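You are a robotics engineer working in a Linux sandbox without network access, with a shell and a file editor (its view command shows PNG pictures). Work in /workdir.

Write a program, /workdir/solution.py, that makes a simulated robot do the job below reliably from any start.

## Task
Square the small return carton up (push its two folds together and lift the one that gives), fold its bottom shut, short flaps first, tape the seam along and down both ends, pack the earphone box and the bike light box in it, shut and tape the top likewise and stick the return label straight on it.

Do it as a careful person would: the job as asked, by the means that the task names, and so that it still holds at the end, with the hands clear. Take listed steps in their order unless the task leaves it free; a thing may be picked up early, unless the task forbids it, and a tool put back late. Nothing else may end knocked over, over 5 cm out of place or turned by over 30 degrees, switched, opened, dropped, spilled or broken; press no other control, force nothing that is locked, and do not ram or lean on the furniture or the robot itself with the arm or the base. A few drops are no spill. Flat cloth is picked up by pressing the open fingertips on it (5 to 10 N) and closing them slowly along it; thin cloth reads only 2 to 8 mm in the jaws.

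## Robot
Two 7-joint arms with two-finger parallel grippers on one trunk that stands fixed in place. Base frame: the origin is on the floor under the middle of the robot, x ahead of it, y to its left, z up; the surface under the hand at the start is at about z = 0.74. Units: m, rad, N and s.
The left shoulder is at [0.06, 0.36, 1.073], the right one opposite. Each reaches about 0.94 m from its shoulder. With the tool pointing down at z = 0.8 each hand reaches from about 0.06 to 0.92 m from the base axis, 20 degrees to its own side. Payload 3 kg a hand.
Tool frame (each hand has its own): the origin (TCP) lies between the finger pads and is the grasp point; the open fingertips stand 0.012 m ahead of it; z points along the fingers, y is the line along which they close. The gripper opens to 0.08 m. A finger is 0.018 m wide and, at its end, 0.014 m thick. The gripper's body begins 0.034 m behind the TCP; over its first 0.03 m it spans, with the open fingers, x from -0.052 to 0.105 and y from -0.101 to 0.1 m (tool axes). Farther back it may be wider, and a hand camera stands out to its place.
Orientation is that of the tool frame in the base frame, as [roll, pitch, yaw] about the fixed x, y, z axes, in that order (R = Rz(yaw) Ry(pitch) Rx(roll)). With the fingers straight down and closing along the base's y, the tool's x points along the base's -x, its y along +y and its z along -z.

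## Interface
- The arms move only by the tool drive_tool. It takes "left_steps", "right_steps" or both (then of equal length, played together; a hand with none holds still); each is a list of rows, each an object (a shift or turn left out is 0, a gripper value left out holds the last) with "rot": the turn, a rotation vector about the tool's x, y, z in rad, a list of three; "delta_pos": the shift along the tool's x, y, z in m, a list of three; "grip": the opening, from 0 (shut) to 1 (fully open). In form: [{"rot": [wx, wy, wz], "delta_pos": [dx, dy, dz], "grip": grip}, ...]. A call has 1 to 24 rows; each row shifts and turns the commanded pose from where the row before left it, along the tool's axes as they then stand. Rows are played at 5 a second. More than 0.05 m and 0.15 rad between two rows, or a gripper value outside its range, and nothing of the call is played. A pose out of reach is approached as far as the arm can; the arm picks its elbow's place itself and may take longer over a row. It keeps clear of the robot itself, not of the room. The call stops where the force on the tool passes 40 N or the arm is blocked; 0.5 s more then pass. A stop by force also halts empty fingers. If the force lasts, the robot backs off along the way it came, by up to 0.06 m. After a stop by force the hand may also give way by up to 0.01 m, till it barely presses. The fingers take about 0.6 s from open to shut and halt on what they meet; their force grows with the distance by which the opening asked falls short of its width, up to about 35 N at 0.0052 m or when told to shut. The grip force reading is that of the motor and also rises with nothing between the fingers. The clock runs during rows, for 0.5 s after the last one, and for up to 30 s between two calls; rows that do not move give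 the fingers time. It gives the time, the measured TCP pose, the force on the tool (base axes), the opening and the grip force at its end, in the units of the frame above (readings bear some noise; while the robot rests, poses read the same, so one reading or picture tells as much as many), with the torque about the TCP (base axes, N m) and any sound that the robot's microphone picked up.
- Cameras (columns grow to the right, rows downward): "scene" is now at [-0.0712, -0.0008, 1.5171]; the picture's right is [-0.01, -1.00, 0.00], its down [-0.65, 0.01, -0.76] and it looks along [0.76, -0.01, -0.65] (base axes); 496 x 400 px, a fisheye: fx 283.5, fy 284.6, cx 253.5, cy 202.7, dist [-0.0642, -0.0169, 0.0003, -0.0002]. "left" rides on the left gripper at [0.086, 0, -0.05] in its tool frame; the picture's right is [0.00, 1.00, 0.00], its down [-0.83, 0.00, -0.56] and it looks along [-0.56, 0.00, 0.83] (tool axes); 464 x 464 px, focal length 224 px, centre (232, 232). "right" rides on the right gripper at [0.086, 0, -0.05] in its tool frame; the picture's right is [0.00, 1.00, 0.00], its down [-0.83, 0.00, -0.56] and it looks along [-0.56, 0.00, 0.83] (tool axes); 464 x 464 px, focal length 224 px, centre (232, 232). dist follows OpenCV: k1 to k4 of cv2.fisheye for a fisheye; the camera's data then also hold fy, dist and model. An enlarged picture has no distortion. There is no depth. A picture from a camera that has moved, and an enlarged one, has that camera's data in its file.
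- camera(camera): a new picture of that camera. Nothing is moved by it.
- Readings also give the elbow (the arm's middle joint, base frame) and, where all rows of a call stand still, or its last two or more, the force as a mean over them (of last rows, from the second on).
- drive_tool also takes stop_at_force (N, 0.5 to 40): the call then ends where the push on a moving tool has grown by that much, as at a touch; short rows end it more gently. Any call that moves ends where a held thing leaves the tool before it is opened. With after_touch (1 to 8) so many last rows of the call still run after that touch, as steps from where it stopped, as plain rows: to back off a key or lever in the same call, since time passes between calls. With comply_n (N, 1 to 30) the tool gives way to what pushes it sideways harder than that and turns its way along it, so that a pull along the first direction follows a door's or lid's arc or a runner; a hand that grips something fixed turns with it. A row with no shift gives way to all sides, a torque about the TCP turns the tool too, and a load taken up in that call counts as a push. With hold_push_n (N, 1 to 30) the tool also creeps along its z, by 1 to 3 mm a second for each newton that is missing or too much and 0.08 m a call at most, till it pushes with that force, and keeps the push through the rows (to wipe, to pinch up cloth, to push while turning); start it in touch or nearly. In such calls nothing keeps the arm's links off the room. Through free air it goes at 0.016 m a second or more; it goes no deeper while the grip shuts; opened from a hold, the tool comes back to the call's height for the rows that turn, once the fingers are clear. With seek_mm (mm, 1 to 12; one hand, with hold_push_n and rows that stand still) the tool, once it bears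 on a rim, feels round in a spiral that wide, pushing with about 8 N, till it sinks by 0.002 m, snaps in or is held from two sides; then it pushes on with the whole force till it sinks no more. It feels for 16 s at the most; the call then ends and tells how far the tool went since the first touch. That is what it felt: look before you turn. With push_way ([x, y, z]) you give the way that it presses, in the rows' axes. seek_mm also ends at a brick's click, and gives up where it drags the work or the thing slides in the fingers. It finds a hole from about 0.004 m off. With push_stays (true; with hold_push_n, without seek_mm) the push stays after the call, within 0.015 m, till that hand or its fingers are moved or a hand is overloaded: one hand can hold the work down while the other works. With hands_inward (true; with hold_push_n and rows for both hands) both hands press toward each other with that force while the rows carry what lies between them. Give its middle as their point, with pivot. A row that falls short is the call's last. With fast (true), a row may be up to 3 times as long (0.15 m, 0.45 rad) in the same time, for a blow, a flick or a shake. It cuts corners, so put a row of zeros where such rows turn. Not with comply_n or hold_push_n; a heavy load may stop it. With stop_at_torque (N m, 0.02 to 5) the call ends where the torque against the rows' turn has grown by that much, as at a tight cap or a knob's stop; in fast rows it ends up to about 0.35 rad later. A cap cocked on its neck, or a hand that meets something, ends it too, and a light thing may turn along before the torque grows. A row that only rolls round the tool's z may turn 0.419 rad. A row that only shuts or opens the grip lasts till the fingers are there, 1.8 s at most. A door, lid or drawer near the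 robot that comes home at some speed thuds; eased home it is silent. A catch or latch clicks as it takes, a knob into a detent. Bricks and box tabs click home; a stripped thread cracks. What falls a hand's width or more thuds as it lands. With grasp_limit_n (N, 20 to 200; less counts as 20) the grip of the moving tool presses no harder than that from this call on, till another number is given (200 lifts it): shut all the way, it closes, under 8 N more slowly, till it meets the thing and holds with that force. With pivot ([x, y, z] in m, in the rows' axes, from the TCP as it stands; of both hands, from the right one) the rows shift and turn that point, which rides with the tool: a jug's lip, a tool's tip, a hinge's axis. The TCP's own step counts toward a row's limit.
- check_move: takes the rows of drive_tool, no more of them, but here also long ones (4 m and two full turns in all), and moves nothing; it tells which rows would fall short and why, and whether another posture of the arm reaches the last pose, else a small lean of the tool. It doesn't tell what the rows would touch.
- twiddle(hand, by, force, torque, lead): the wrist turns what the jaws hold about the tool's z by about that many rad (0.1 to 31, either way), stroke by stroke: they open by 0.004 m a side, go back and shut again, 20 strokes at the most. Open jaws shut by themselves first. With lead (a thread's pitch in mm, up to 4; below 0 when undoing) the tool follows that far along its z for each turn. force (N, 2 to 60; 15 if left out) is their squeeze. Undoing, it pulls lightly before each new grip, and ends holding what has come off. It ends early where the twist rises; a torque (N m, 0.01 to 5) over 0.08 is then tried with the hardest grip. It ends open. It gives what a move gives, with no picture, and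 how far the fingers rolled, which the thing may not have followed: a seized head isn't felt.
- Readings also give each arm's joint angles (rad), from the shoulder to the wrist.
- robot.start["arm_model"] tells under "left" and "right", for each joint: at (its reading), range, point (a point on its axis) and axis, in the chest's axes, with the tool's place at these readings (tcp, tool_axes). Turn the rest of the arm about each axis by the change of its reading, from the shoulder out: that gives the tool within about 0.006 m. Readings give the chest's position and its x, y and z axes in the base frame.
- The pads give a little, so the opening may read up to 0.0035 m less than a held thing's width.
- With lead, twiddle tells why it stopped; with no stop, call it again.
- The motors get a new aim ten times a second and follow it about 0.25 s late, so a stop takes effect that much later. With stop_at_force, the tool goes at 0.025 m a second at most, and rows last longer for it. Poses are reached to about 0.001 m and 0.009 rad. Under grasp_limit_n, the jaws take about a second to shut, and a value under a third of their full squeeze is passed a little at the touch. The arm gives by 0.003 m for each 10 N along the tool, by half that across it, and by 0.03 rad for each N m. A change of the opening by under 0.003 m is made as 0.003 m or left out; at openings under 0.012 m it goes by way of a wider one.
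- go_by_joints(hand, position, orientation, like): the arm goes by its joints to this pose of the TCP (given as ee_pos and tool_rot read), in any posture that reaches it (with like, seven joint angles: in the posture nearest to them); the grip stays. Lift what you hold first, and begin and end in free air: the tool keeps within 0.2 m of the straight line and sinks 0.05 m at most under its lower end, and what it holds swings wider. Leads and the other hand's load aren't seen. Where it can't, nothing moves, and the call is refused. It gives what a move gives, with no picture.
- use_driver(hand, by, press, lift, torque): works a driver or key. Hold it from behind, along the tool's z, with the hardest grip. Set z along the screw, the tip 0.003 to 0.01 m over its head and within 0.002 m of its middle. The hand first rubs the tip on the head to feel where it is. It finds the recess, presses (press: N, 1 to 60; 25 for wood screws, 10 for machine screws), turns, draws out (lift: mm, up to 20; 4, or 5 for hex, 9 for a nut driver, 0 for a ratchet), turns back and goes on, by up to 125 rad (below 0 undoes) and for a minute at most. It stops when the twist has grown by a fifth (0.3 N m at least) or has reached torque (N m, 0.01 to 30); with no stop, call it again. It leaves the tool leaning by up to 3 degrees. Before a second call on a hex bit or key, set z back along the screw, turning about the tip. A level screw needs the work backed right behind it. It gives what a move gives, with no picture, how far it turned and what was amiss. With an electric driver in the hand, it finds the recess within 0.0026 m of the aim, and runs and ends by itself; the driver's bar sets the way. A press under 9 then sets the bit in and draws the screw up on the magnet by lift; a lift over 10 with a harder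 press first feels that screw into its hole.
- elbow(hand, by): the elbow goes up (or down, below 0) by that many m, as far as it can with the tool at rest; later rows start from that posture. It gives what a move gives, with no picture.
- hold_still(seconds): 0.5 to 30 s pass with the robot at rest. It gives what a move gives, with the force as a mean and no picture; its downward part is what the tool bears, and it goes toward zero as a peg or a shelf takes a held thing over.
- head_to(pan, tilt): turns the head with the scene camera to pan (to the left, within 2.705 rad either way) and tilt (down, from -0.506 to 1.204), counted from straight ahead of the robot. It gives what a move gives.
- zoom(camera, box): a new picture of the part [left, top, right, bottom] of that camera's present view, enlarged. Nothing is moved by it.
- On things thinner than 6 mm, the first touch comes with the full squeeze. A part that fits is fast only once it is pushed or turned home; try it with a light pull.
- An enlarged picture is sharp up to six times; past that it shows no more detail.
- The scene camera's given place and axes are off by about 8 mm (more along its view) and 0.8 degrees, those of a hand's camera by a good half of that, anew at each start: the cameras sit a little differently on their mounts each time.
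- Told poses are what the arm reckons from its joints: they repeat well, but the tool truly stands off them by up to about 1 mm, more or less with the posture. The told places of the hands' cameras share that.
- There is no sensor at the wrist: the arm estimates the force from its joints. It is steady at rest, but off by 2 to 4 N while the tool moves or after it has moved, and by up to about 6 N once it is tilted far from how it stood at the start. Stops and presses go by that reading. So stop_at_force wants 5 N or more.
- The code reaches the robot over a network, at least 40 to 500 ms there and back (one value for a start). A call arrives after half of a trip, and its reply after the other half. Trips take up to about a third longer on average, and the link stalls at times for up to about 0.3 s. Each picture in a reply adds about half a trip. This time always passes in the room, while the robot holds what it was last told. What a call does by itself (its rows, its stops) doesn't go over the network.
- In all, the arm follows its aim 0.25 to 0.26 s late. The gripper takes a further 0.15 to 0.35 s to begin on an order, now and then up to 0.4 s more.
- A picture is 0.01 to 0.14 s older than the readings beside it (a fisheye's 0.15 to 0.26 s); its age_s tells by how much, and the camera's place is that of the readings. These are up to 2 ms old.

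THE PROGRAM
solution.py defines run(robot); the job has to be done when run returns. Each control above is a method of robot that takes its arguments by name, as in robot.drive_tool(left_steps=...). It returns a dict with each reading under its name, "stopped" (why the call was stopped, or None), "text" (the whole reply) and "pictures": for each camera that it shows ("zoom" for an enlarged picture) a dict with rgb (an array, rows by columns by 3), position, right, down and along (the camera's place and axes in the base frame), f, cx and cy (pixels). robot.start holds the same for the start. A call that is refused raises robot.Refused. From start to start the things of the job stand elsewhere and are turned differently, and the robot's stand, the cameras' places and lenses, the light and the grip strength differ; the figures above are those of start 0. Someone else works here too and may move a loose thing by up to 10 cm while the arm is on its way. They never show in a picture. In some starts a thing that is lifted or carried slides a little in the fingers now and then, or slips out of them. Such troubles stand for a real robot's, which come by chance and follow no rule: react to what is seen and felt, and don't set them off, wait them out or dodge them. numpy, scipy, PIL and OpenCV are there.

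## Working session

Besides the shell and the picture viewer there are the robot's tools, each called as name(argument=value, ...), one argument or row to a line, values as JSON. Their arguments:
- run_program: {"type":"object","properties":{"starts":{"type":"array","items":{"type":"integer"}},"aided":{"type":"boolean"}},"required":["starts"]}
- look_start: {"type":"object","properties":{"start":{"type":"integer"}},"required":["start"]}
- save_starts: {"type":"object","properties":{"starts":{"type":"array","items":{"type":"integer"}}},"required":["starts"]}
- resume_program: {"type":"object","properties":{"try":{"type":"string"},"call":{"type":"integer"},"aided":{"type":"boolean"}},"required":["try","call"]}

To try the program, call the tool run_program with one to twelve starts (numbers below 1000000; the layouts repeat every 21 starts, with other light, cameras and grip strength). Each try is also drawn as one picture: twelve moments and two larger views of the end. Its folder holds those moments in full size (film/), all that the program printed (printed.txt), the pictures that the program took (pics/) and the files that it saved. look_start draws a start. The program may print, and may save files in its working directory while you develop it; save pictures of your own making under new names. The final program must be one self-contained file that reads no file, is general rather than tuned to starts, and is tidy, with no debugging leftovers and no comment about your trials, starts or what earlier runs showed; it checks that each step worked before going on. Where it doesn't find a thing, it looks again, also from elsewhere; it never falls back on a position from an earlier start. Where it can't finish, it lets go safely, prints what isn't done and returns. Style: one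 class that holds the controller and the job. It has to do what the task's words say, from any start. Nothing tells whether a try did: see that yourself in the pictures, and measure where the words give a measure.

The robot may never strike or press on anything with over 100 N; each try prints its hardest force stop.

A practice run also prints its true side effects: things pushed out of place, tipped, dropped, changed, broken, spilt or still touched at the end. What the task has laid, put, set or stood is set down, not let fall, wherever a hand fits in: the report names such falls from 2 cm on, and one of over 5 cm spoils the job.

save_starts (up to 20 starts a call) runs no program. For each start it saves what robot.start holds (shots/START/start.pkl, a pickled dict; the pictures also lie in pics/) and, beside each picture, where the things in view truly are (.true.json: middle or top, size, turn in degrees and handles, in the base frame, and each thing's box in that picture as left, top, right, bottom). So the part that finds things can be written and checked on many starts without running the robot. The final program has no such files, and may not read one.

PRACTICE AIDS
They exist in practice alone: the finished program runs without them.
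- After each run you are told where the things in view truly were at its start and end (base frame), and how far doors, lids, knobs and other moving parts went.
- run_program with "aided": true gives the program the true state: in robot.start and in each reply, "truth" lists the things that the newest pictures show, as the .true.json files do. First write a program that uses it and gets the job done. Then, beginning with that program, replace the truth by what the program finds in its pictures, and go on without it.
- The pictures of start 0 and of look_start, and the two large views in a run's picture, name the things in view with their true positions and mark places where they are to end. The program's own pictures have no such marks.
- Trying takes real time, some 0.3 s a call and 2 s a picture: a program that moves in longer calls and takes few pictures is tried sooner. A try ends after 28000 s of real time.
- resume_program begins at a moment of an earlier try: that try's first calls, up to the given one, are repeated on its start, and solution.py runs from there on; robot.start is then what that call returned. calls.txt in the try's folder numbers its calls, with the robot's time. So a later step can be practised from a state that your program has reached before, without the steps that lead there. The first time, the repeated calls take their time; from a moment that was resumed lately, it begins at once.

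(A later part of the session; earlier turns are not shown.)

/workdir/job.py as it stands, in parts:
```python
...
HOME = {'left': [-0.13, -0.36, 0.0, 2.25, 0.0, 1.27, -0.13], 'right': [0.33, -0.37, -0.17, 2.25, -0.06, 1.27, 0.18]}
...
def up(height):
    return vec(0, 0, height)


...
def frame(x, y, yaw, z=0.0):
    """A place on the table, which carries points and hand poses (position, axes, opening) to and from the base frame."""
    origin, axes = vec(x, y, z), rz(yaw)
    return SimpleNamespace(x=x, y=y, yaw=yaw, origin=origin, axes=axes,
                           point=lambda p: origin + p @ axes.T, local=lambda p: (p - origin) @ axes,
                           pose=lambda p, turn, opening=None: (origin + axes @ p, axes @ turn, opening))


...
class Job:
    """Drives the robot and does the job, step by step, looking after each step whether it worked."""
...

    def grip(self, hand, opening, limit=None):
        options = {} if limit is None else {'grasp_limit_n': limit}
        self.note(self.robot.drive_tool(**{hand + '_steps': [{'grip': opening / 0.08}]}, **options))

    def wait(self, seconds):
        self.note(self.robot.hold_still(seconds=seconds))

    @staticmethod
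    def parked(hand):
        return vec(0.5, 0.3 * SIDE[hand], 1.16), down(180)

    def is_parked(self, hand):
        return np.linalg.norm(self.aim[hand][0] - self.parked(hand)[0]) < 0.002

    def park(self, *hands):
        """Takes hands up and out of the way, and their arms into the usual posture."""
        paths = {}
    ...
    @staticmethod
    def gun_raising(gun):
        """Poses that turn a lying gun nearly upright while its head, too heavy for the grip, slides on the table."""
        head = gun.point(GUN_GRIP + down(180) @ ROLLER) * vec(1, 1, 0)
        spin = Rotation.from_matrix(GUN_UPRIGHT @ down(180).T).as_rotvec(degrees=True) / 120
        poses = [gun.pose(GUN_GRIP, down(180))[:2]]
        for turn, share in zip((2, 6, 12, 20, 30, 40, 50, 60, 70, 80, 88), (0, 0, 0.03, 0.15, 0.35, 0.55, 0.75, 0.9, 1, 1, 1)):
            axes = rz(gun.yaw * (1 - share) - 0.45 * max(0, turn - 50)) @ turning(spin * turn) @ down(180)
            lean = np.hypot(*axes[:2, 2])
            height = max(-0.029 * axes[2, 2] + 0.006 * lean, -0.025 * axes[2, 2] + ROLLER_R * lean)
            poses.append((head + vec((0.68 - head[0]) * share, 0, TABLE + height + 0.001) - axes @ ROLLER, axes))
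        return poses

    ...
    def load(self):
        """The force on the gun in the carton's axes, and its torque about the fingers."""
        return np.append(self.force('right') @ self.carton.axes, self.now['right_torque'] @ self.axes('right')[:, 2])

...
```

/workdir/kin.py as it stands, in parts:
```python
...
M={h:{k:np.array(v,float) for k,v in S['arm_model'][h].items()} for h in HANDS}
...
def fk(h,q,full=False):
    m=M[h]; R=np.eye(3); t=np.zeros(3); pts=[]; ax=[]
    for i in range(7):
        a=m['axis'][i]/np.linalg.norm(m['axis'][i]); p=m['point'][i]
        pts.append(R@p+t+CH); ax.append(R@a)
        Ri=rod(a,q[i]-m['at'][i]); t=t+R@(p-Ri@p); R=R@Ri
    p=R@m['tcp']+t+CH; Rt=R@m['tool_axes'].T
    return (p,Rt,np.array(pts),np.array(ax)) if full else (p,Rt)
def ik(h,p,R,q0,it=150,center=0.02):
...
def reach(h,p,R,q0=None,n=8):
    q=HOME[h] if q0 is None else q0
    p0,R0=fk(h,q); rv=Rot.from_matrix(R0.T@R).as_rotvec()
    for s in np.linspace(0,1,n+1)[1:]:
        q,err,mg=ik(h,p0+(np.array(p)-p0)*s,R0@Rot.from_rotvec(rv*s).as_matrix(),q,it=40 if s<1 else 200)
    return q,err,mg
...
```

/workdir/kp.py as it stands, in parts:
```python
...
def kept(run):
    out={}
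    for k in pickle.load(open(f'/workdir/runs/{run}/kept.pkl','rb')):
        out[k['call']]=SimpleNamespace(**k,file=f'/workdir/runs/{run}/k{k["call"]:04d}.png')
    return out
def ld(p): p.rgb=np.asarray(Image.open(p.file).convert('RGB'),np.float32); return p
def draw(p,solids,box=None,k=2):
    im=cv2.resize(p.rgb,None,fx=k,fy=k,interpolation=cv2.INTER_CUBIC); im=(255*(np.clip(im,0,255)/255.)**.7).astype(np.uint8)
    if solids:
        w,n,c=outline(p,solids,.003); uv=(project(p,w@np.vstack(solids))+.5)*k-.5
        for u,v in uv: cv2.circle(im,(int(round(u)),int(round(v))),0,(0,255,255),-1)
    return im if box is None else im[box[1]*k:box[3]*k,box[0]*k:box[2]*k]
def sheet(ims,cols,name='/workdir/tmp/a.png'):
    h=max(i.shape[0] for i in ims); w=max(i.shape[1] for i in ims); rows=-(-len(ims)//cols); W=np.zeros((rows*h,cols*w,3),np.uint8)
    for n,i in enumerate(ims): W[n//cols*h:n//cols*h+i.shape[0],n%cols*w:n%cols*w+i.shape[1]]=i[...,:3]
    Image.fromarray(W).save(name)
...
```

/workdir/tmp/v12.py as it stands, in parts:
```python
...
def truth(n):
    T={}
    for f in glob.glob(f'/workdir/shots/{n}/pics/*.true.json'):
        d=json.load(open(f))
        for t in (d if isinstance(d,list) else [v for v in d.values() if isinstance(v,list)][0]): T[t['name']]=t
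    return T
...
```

View /workdir/tmp/a.png

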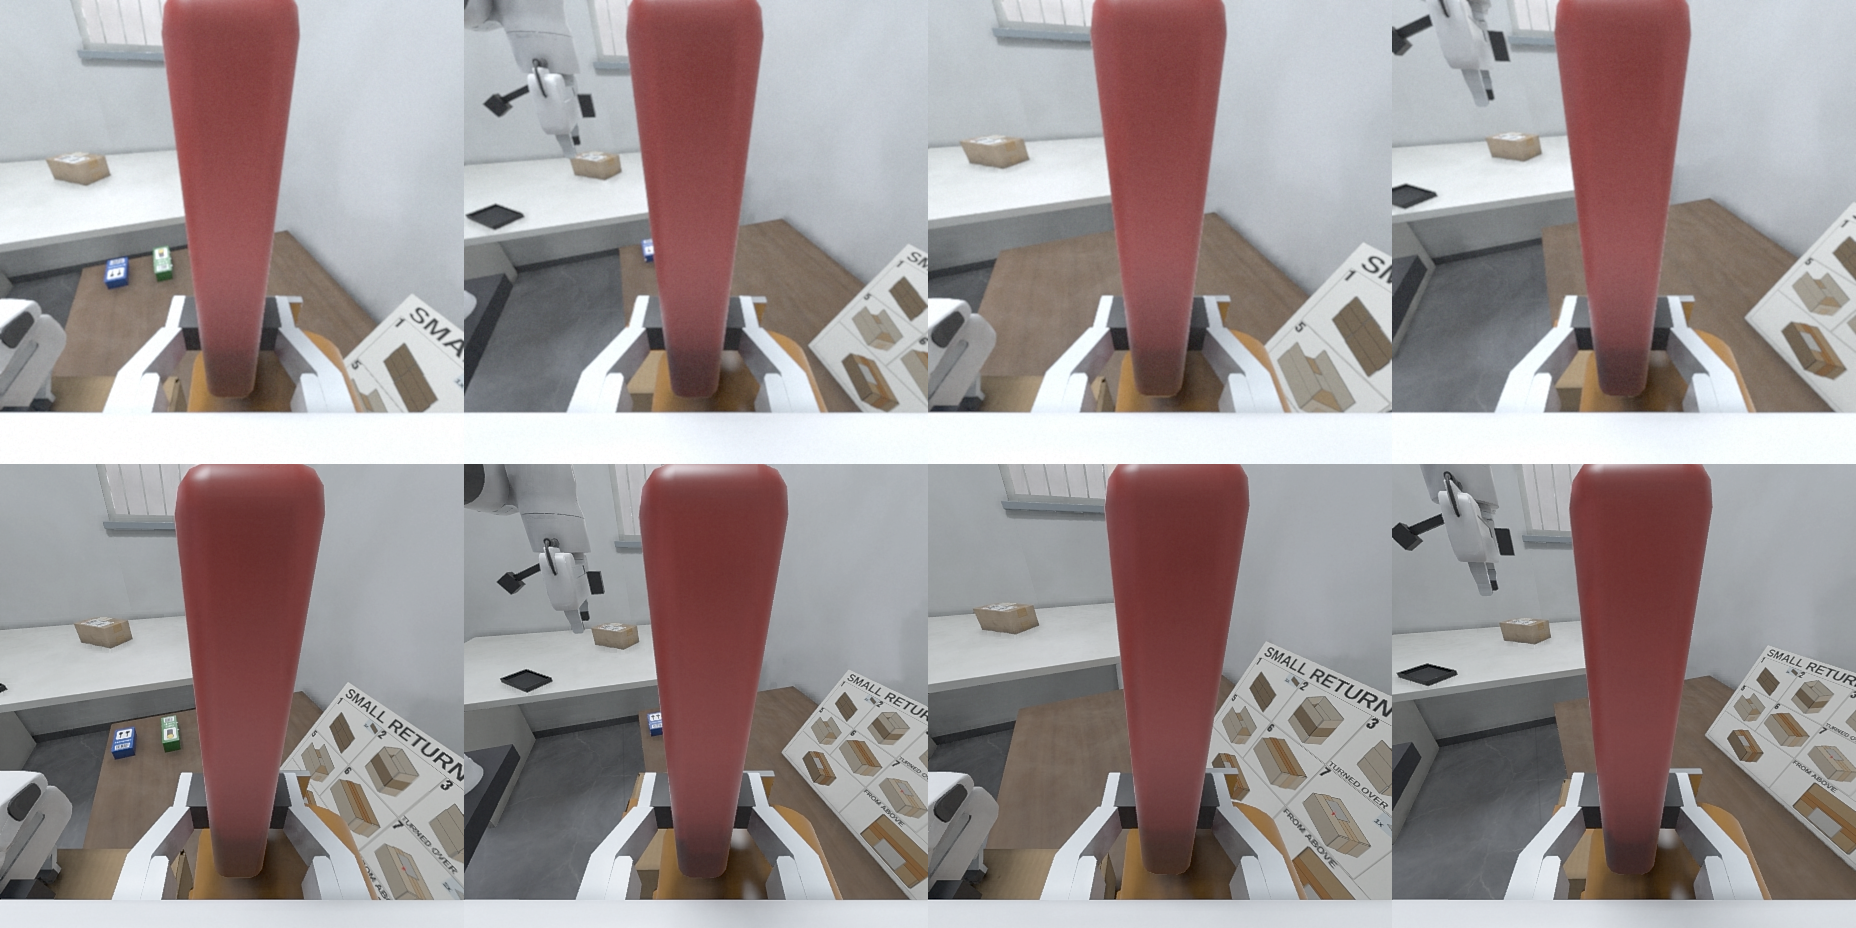

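```bash
cd /workdir && for d in 042_start3 042_start4 044_start4 057_start13 057_start3 058_start3; do echo "== $d"; grep -h "left the tool" -B2 runs/$d/log.txt | grep -v "^  File\|^    \|Trouble" | cut -c1-140 | head -6; done; python3 - <<'EOF'
import sys; sys.path.insert(0,'/workdir')
from kp import *
K=kept('062_start0')
ims=[draw(ld(K[c]),None,k=1) for c in (152,165,362,420)]
ims+=[np.asarray(Image.open(f).convert('RGB')) for f in sorted(glob.glob('runs/062_start0/v*_end.png'))]
sheet(ims,4)
for c in (152,165,362,420): print(K[c].truth.get('red tape gun'))
EOF
```

```text
== 042_start3
[19 #16] staged earphone box: l e[-0.8  0.2  0.1] F[-0.  1. -1.] w80.0 r e[-0.1  0.8 -0.2] F[0. 1. 1.] w80.0 |  in[0.653, 0.105, 0.818][([0.
   !! 19 left hand out of reach, approached as far as the arm can: row 7 (row 7: the arm is stretched; short by 0.004 m and 0.0 rad)
   !! 21 stopped in row 4 (left hand): the held thing left the tool; the commanded pose is now the measured one
--
== 042_start4
elbow -0.3851 [array([ 0.07, -0.36,  0.06,  2.22,  0.02,  1.28,  0.12]), array([ 0.32, -0.37, -0.16,  2.23, -0.06,  1.28,  0.19])]
===== prepare call 8 clock 3.8
   !! 12 stopped in row 3 (left hand): the held thing left the tool; the commanded pose is now the measured one
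--
== 044_start4
===== prepare call 8 clock 4.5
[24 #19] staged earphone box: l e[ 0.  0. -0.] F[ 0. -0. -1.] w80.1 r e[-0.1  0.5 -0.5] F[ 0. -2. -1.] w80.1 |  in[0.615, 0.2, 0.818][([0.63
   !! 26 stopped in row 1 (left hand): the held thing left the tool; the commanded pose is now the measured one
== 057_start13
carton [ 0.638 -0.005  0.   ] -18.1 moved [-2.3 -1.2]
[243 #139] gun: l e[ 1.1 -1.3  7.4] F[-1.  0. 13.] w79.2 r e[-0.8  1.5  1.3] F[-1.  0. -1.] w22.0 T[ 0.13 -0.09  0.01] | bb=88 fb=88.1 lb=89
   !! 141 stopped in row 14 (right hand): the held thing left the tool; the commanded pose is now the measured one
--
== 057_start3
carton [0.641  0.0003 0.    ] -17.5 moved [0.7 0.2]
   !! 256 heard: thud
   !! 256 stopped in row 15 (left hand): the held thing left the tool; the commanded pose is now the measured one
== 058_start3
[726 #403] label raised: l e[ 1.6  0.6 -2.8] F[-1.  1.  0.] w79.6 r e[-0.2  0.8  0.6] F[-0. -2.  2.] w47.2 | bb=90 bt=90.1 ft=90.2 lt=89.9 r
[731 #406] label pinched: l e[ 1.4  0.6 -2.7] F[-1.  0.  0.] w79.6 r e[2.6 1.1 8.6] F[0. 0. 7.] w1.2 | bb=90 bt=90.1 ft=90.2 lt=89.9 rt=89.9
   !! 408 stopped in row 6 (right hand): the held thing left the tool; the commanded pose is now the measured one
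--
{'name': 'red tape gun', 'centre': [0.733, -0.321, 0.769], 'size': [0.307, 0.125, 0.058], 'yaw': -6.0, 'tilt': 0, 'foot_top_z': [0.74, 0.798], 'handles': [[0.638, -0.329, 0.769]], 'call': 152}
{'name': 'red tape gun', 'centre': [0.677, -0.294, 0.769], 'size': [0.307, 0.125, 0.058], 'yaw': -21.0, 'tilt': 0, 'foot_top_z': [0.74, 0.798], 'handles': [[0.584, -0.276, 0.769]], 'call': 165}
{'name': 'red tape gun', 'centre': [0.601, -0.289, 0.769], 'size': [0.307, 0.125, 0.058], 'yaw': -24.0, 'tilt': 0, 'foot_top_z': [0.74, 0.798], 'handles': [[0.508, -0.267, 0.769]], 'call': 362}
None
```

View /workdir/tmp/a.png

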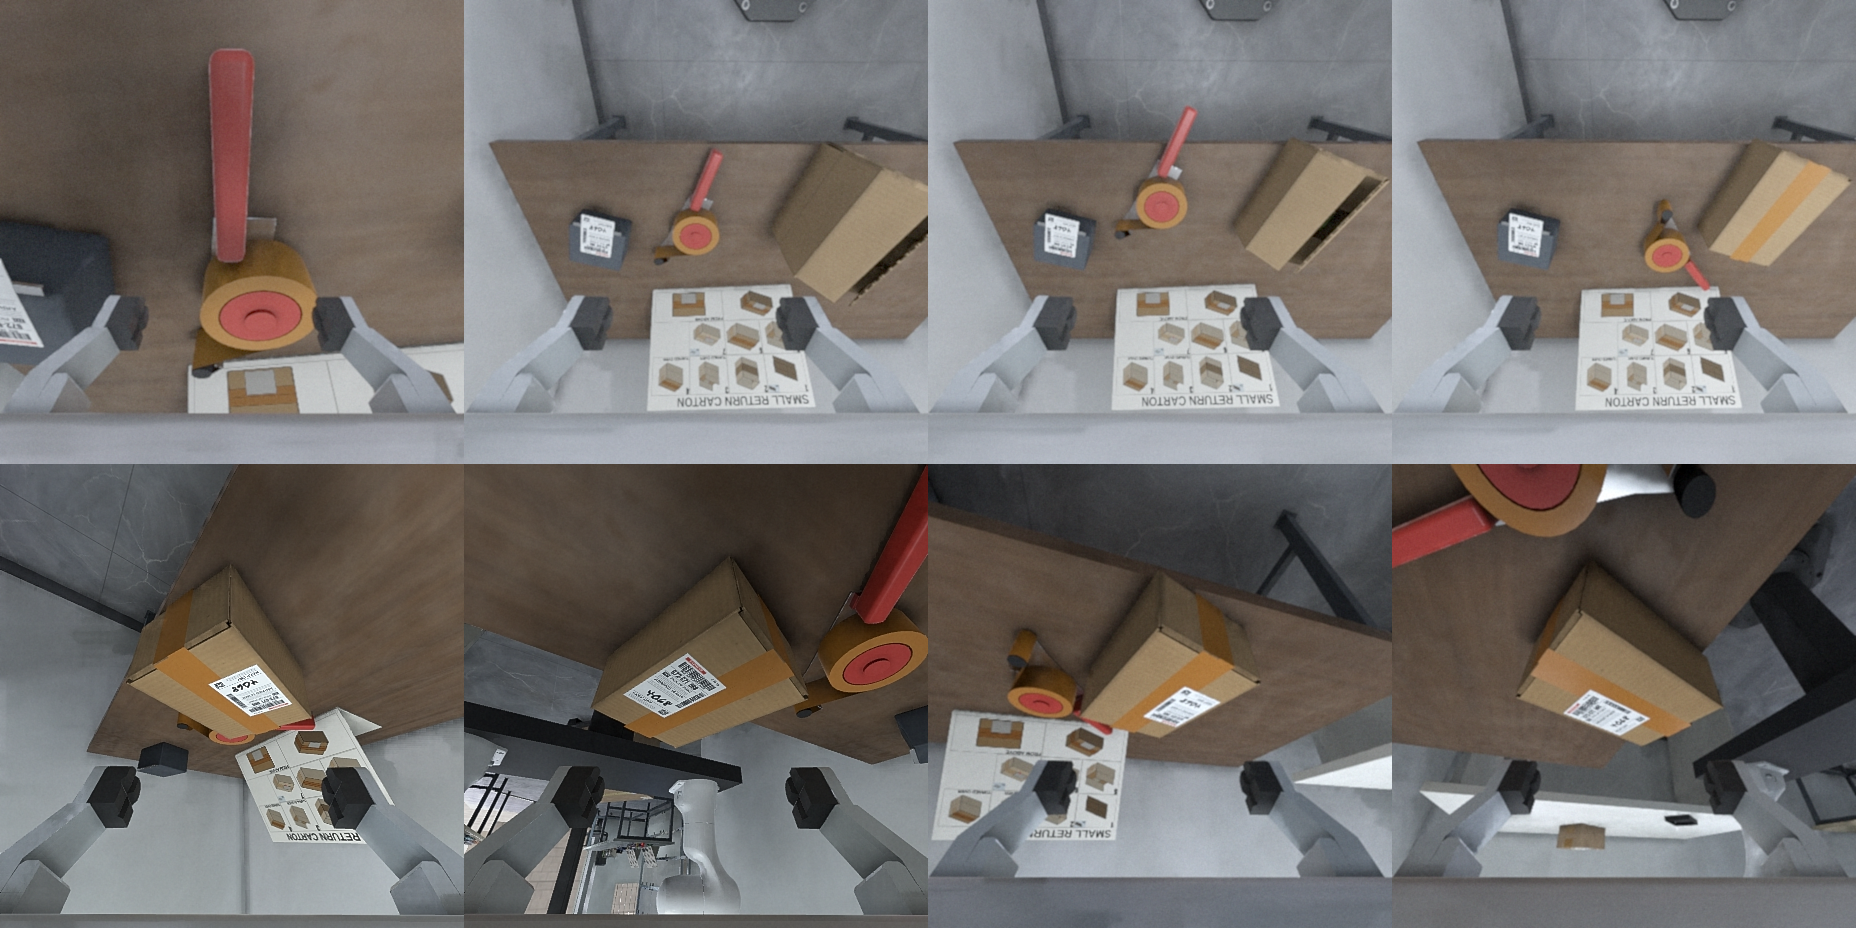

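```bash
cd /workdir && cat kin.py | head -70; cat tmp/hand.py | head -30; python3 - <<'EOF'
import pickle, numpy as np
L=pickle.load(open('/workdir/tmp/layouts.pkl','rb'))
for n,l in L.items(): print(n,{k:np.round(v,3).tolist() for k,v in l.items() if k in('gun','label')})
EOF
```

```text
import numpy as np, pickle
from scipy.spatial.transform import Rotation as Rot
from scipy.optimize import least_squares
from base import *
S=pickle.load(open('/workdir/shots/0/start.pkl','rb'))
M={h:{k:np.array(v,float) for k,v in S['arm_model'][h].items()} for h in HANDS}
CH=V(0,0,1.073)
def rod(a,t):
    K=np.array([[0,-a[2],a[1]],[a[2],0,-a[0]],[-a[1],a[0],0]]); return np.eye(3)+np.sin(t)*K+(1-np.cos(t))*K@K
def fk(h,q,full=False):
    m=M[h]; R=np.eye(3); t=np.zeros(3); pts=[]; ax=[]
    for i in range(7):
        a=m['axis'][i]/np.linalg.norm(m['axis'][i]); p=m['point'][i]
        pts.append(R@p+t+CH); ax.append(R@a)
        Ri=rod(a,q[i]-m['at'][i]); t=t+R@(p-Ri@p); R=R@Ri
    p=R@m['tcp']+t+CH; Rt=R@m['tool_axes'].T
    return (p,Rt,np.array(pts),np.array(ax)) if full else (p,Rt)
def ik(h,p,R,q0,it=150,center=0.02):
    lo,hi=M[h]['range'][:,0],M[h]['range'][:,1]; q=np.array(q0,float)
    for k in range(it):
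        pc,Rc,pts,ax=fk(h,q,True)
        e=np.r_[p-pc,0.3*Rot.from_matrix(R@Rc.T).as_rotvec()]
        if np.linalg.norm(e)<2e-4 and k>5: break
        J=np.vstack([np.cross(ax,pc-pts).T,0.3*ax.T])
        Jp=J.T@np.linalg.inv(J@J.T+1e-4*np.eye(6))
        g=-(np.clip(0.35-(hi-q),0,None)-np.clip(0.35-(q-lo),0,None))
        dq=Jp@e+(np.eye(7)-Jp@J)@g*0.5
        dq*=min(1,0.25/max(1e-9,abs(dq).max()))
        q=np.clip(q+dq,lo,hi)
    pc,Rc=fk(h,q); err=np.linalg.norm(np.r_[p-pc,0.3*Rot.from_matrix(R@Rc.T).as_rotvec()])
    return q,err,min((hi-q).min(),(q-lo).min())
HOME={'left':V(0.04,-0.46,0,2.6,0,1.0,0.03),'right':V(0.13,-0.29,0,2.44,0,1.0,0.13)}
def reach(h,p,R,q0=None,n=8):
    q=HOME[h] if q0 is None else q0
    p0,R0=fk(h,q); rv=Rot.from_matrix(R0.T@R).as_rotvec()
    for s in np.linspace(0,1,n+1)[1:]:
        q,err,mg=ik(h,p0+(np.array(p)-p0)*s,R0@Rot.from_rotvec(rv*s).as_matrix(),q,it=40 if s<1 else 200)
    return q,err,mg
if __name__=='__main__':
    print(fk('right',[0.1,0.77,0,1.25,0.01,1.28,0.1],True)[:3])
    print(fk('right',[0,0,0,0,0,0,0],True))
    print(fk('left',[0,0,0,0,0,0,0],True))
import sys; sys.path.insert(0,'/workdir')
import numpy as np
from job import *
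from scipy.spatial import cKDTree
def boxpts(x,y,z,d=.006):
    g=[np.linspace(a,b,max(2,int(abs(b-a)/d)+1)) for a,b in (x,y,z)]
    P=np.stack(np.meshgrid(*g,indexing='ij'),-1); m=np.ones(P.shape[:3],bool); m[1:-1,1:-1,1:-1]=False
    return P[m]
def cyl(r,z0,z1):
    a,z=np.meshgrid(np.linspace(0,6.28,40),np.arange(z0,z1,.008)); return np.c_[r*np.cos(a).ravel(),r*np.sin(a).ravel(),z.ravel()]
def hand(w):
    P=[boxpts((-.009,.009),(s*w/2,s*(w/2+.013)),(-.007,.012),.004) for s in (1,-1)]+[boxpts((-.01,.01),(s*w/2,s*(w/2+.025)),(-.034,-.012)) for s in (1,-1)]
    P+=[boxpts((-.022,.022),(-.102,.102),(-.105,-.034)),boxpts((-.052,-.028),(-.017,.017),(-.079,-.04)),boxpts((.07,.105),(-.015,.015),(-.079,-.045)),boxpts((.02,.08),(-.01,.01),(-.09,-.07)),cyl(.05,-.28,-.105),boxpts((-.03,.03),(-.09,0),(-.145,-.11))]
    return np.vstack(P)
def world(P,p,R): return P@R.T+p
def gap(A,B): return cKDTree(A).query(B)[0].min()
if __name__=='__main__':
    t=60; R=down(270)@rx(90-t); z=R[:,2]; print(z)
    A=np.vstack([world(hand(w),vec(-.02,0,.002)-.024*z+vec(sin(t),0,cos(t))*w/2,R) for w in (0,.02)])
    T=cKDTree(A); res=[]
    for x in (.025,.036):
      for cam in range(0,360,15):
        for tilt in range(-30,46,10):
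          for roll in range(-30,31,10):
            Rl=down(cam,tilt)@rx(roll); H=hand(0)@Rl.T; low=H[H[:,2].argmin()]
            if low@Rl[:,2]<0.005: continue
            B=H-low+vec(x,0,0); res.append((round(T.query(B[::3])[0].min(),3),x,cam,tilt,roll,round(np.degrees(np.arccos(min(1,-Rl[2,2]))))))
    for lim in (15,25,35):
        print(lim,sorted([r for r in res if r[5]<=lim],reverse=True)[:10])
0 {'gun': [0.729, -0.347, -7.0], 'label': [0.702, -0.516, -17.0]}
1 {'gun': [0.8, -0.153, -8.561], 'label': [0.635, -0.325, -23.0]}
2 {'gun': [0.705, -0.257, 11.0], 'label': [0.729, -0.461, -10.0]}
3 {'gun': [0.719, -0.262, 0.0], 'label': [0.738, -0.425, 0.0]}
4 {'gun': [0.738, -0.129, -5.0], 'label': [0.718, -0.36, 26.0]}
5 {'gun': [0.743, -0.174, 8.323], 'label': [0.817, -0.381, -38.0]}
6 {'gun': [0.715, -0.246, 9.0], 'label': [0.628, -0.476, 35.0]}
7 {'gun': [0.719, -0.212, 0.0], 'label': [0.738, -0.375, 0.0]}
8 {'gun': [0.759, -0.287, 6.0], 'label': [0.779, -0.524, 8.0]}
9 {'gun': [0.719, -0.312, 0.0], 'label': [0.738, -0.475, 0.0]}
10 {'gun': [0.76, -0.252, 4.0], 'label': [0.749, -0.492, 16.0]}
11 {'gun': [0.722, -0.214, -1.0], 'label': [0.715, -0.417, -27.0]}
12 {'gun': [0.719, -0.212, 0.0], 'label': [0.738, -0.375, 0.0]}
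13 {'gun': [0.878, -0.22, 1.0], 'label': [0.693, -0.391, 17.0]}
14 {'gun': [0.769, -0.212, 0.0], 'label': [0.788, -0.375, 0.0]}
15 {'gun': [0.814, -0.188, 11.403], 'label': [0.759, -0.404, -8.0]}
16 {'gun': [0.752, -0.32, -4.0], 'label': [0.627, -0.506, 4.0]}
17 {'gun': [0.83, -0.215, -5.99], 'label': [0.664, -0.439, -14.0]}
18 {'gun': [0.792, -0.294, 5.0], 'label': [0.693, -0.46, -10.0]}
19 {'gun': [0.719, -0.262, 0.0], 'label': [0.738, -0.425, 0.0]}
```

```bash
cd /workdir && cat > tmp/k1.py <<'EOF'
import sys; sys.path.insert(0,'/workdir')
import kin, job, numpy as np, inspect, textwrap
from job import *
np.set_printoptions(precision=2,suppress=True,linewidth=200)
src=textwrap.dedent(inspect.getsource(Job.gun_raising)).replace('@staticmethod\n','').replace('def gun_raising(gun)','def gr(gun,X)').replace('0.68','X'); exec(src)
for gx,gy in ((.738,-.129),(.878,-.2),(.73,-.322),(.79,-.27)):
    for X in (.68,.76,.8,.84):
        P=gr(frame(gx,gy,0),X); q,e,m=kin.reach('right',*P[0],q0=np.array(HOME['right'])); es=[];ys=[];ms=[]
        for p,A in P[1:]+[(P[-1][0]+up(.03),P[-1][1])]:
            q,e,m=kin.ik('right',p,A,q); es.append(e); ms.append(m); ys.append(kin.fk('right',q,True)[2][3:,1].min())
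        print(gx,gy,X,'err %.4f margin %.2f ymin-gy %.2f'%(max(es),min(ms),min(ys)-gy),P[-1][0],q)
EOF
python3 tmp/k1.py; python3 -c "
import sys; sys.path.insert(0,'/workdir')
import kin; print(kin.M['right']['range'])"
```

```text
0.738 -0.129 0.68 err 0.0000 margin 0.94 ymin-gy -0.23 [ 0.66 -0.11  0.94] [-0.08  0.47  0.26  1.92  1.34  1.11  0.56]
0.738 -0.129 0.76 err 0.0000 margin 0.94 ymin-gy -0.23 [ 0.74 -0.11  0.94] [-0.08  0.69  0.27  1.59  1.22  1.13  0.7 ]
0.738 -0.129 0.8 err 0.0000 margin 0.86 ymin-gy -0.23 [ 0.78 -0.11  0.94] [-0.08  0.81  0.28  1.38  1.16  1.15  0.79]
0.738 -0.129 0.84 err 0.0000 margin 0.71 ymin-gy -0.23 [ 0.82 -0.11  0.94] [-0.06  0.97  0.29  1.13  1.08  1.19  0.9 ]
0.878 -0.2 0.68 err 0.0000 margin 0.45 ymin-gy -0.17 [ 0.66 -0.18  0.94] [-0.12  0.45  0.15  1.94  1.29  1.24  0.54]
0.878 -0.2 0.76 err 0.0000 margin 0.42 ymin-gy -0.18 [ 0.74 -0.18  0.94] [-0.14  0.67  0.19  1.6   1.21  1.25  0.67]
0.878 -0.2 0.8 err 0.0000 margin 0.39 ymin-gy -0.18 [ 0.78 -0.18  0.94] [-0.14  0.79  0.21  1.4   1.15  1.26  0.75]
0.878 -0.2 0.84 err 0.0001 margin 0.35 ymin-gy -0.18 [ 0.82 -0.18  0.94] [-0.14  0.95  0.24  1.14  1.08  1.29  0.86]
0.73 -0.322 0.68 err 0.0000 margin 1.03 ymin-gy -0.15 [ 0.66 -0.3   0.94] [-0.18  0.48 -0.03  1.87  1.19  1.45  0.5 ]
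0.73 -0.322 0.76 err 0.0000 margin 0.98 ymin-gy -0.15 [ 0.74 -0.3   0.94] [-0.21  0.69  0.02  1.53  1.17  1.47  0.63]
0.73 -0.322 0.8 err 0.0000 margin 0.86 ymin-gy -0.16 [ 0.78 -0.3   0.94] [-0.22  0.83  0.06  1.32  1.14  1.48  0.72]
0.73 -0.322 0.84 err 0.0000 margin 0.69 ymin-gy -0.16 [ 0.82 -0.3   0.94] [-0.23  0.99  0.1   1.03  1.1   1.51  0.83]
0.79 -0.27 0.68 err 0.0000 margin 0.88 ymin-gy -0.15 [ 0.66 -0.25  0.94] [-0.15  0.46  0.04  1.91  1.24  1.36  0.51]
0.79 -0.27 0.76 err 0.0000 margin 0.88 ymin-gy -0.16 [ 0.74 -0.25  0.94] [-0.17  0.67  0.09  1.58  1.19  1.38  0.64]
0.79 -0.27 0.8 err 0.0000 margin 0.88 ymin-gy -0.16 [ 0.78 -0.25  0.94] [-0.18  0.8   0.11  1.37  1.15  1.39  0.73]
0.79 -0.27 0.84 err 0.0000 margin 0.72 ymin-gy -0.16 [ 0.82 -0.25  0.94] [-0.19  0.96  0.15  1.1   1.1   1.42  0.83]
[[-2.8623  2.8623]
 [-1.7279  1.7279]
 [-2.8623  2.8623]
 [ 0.1047  3.0369]
 [-2.8623  2.8623]
 [-0.576   3.1241]
 [-3.6477  2.0769]]
```

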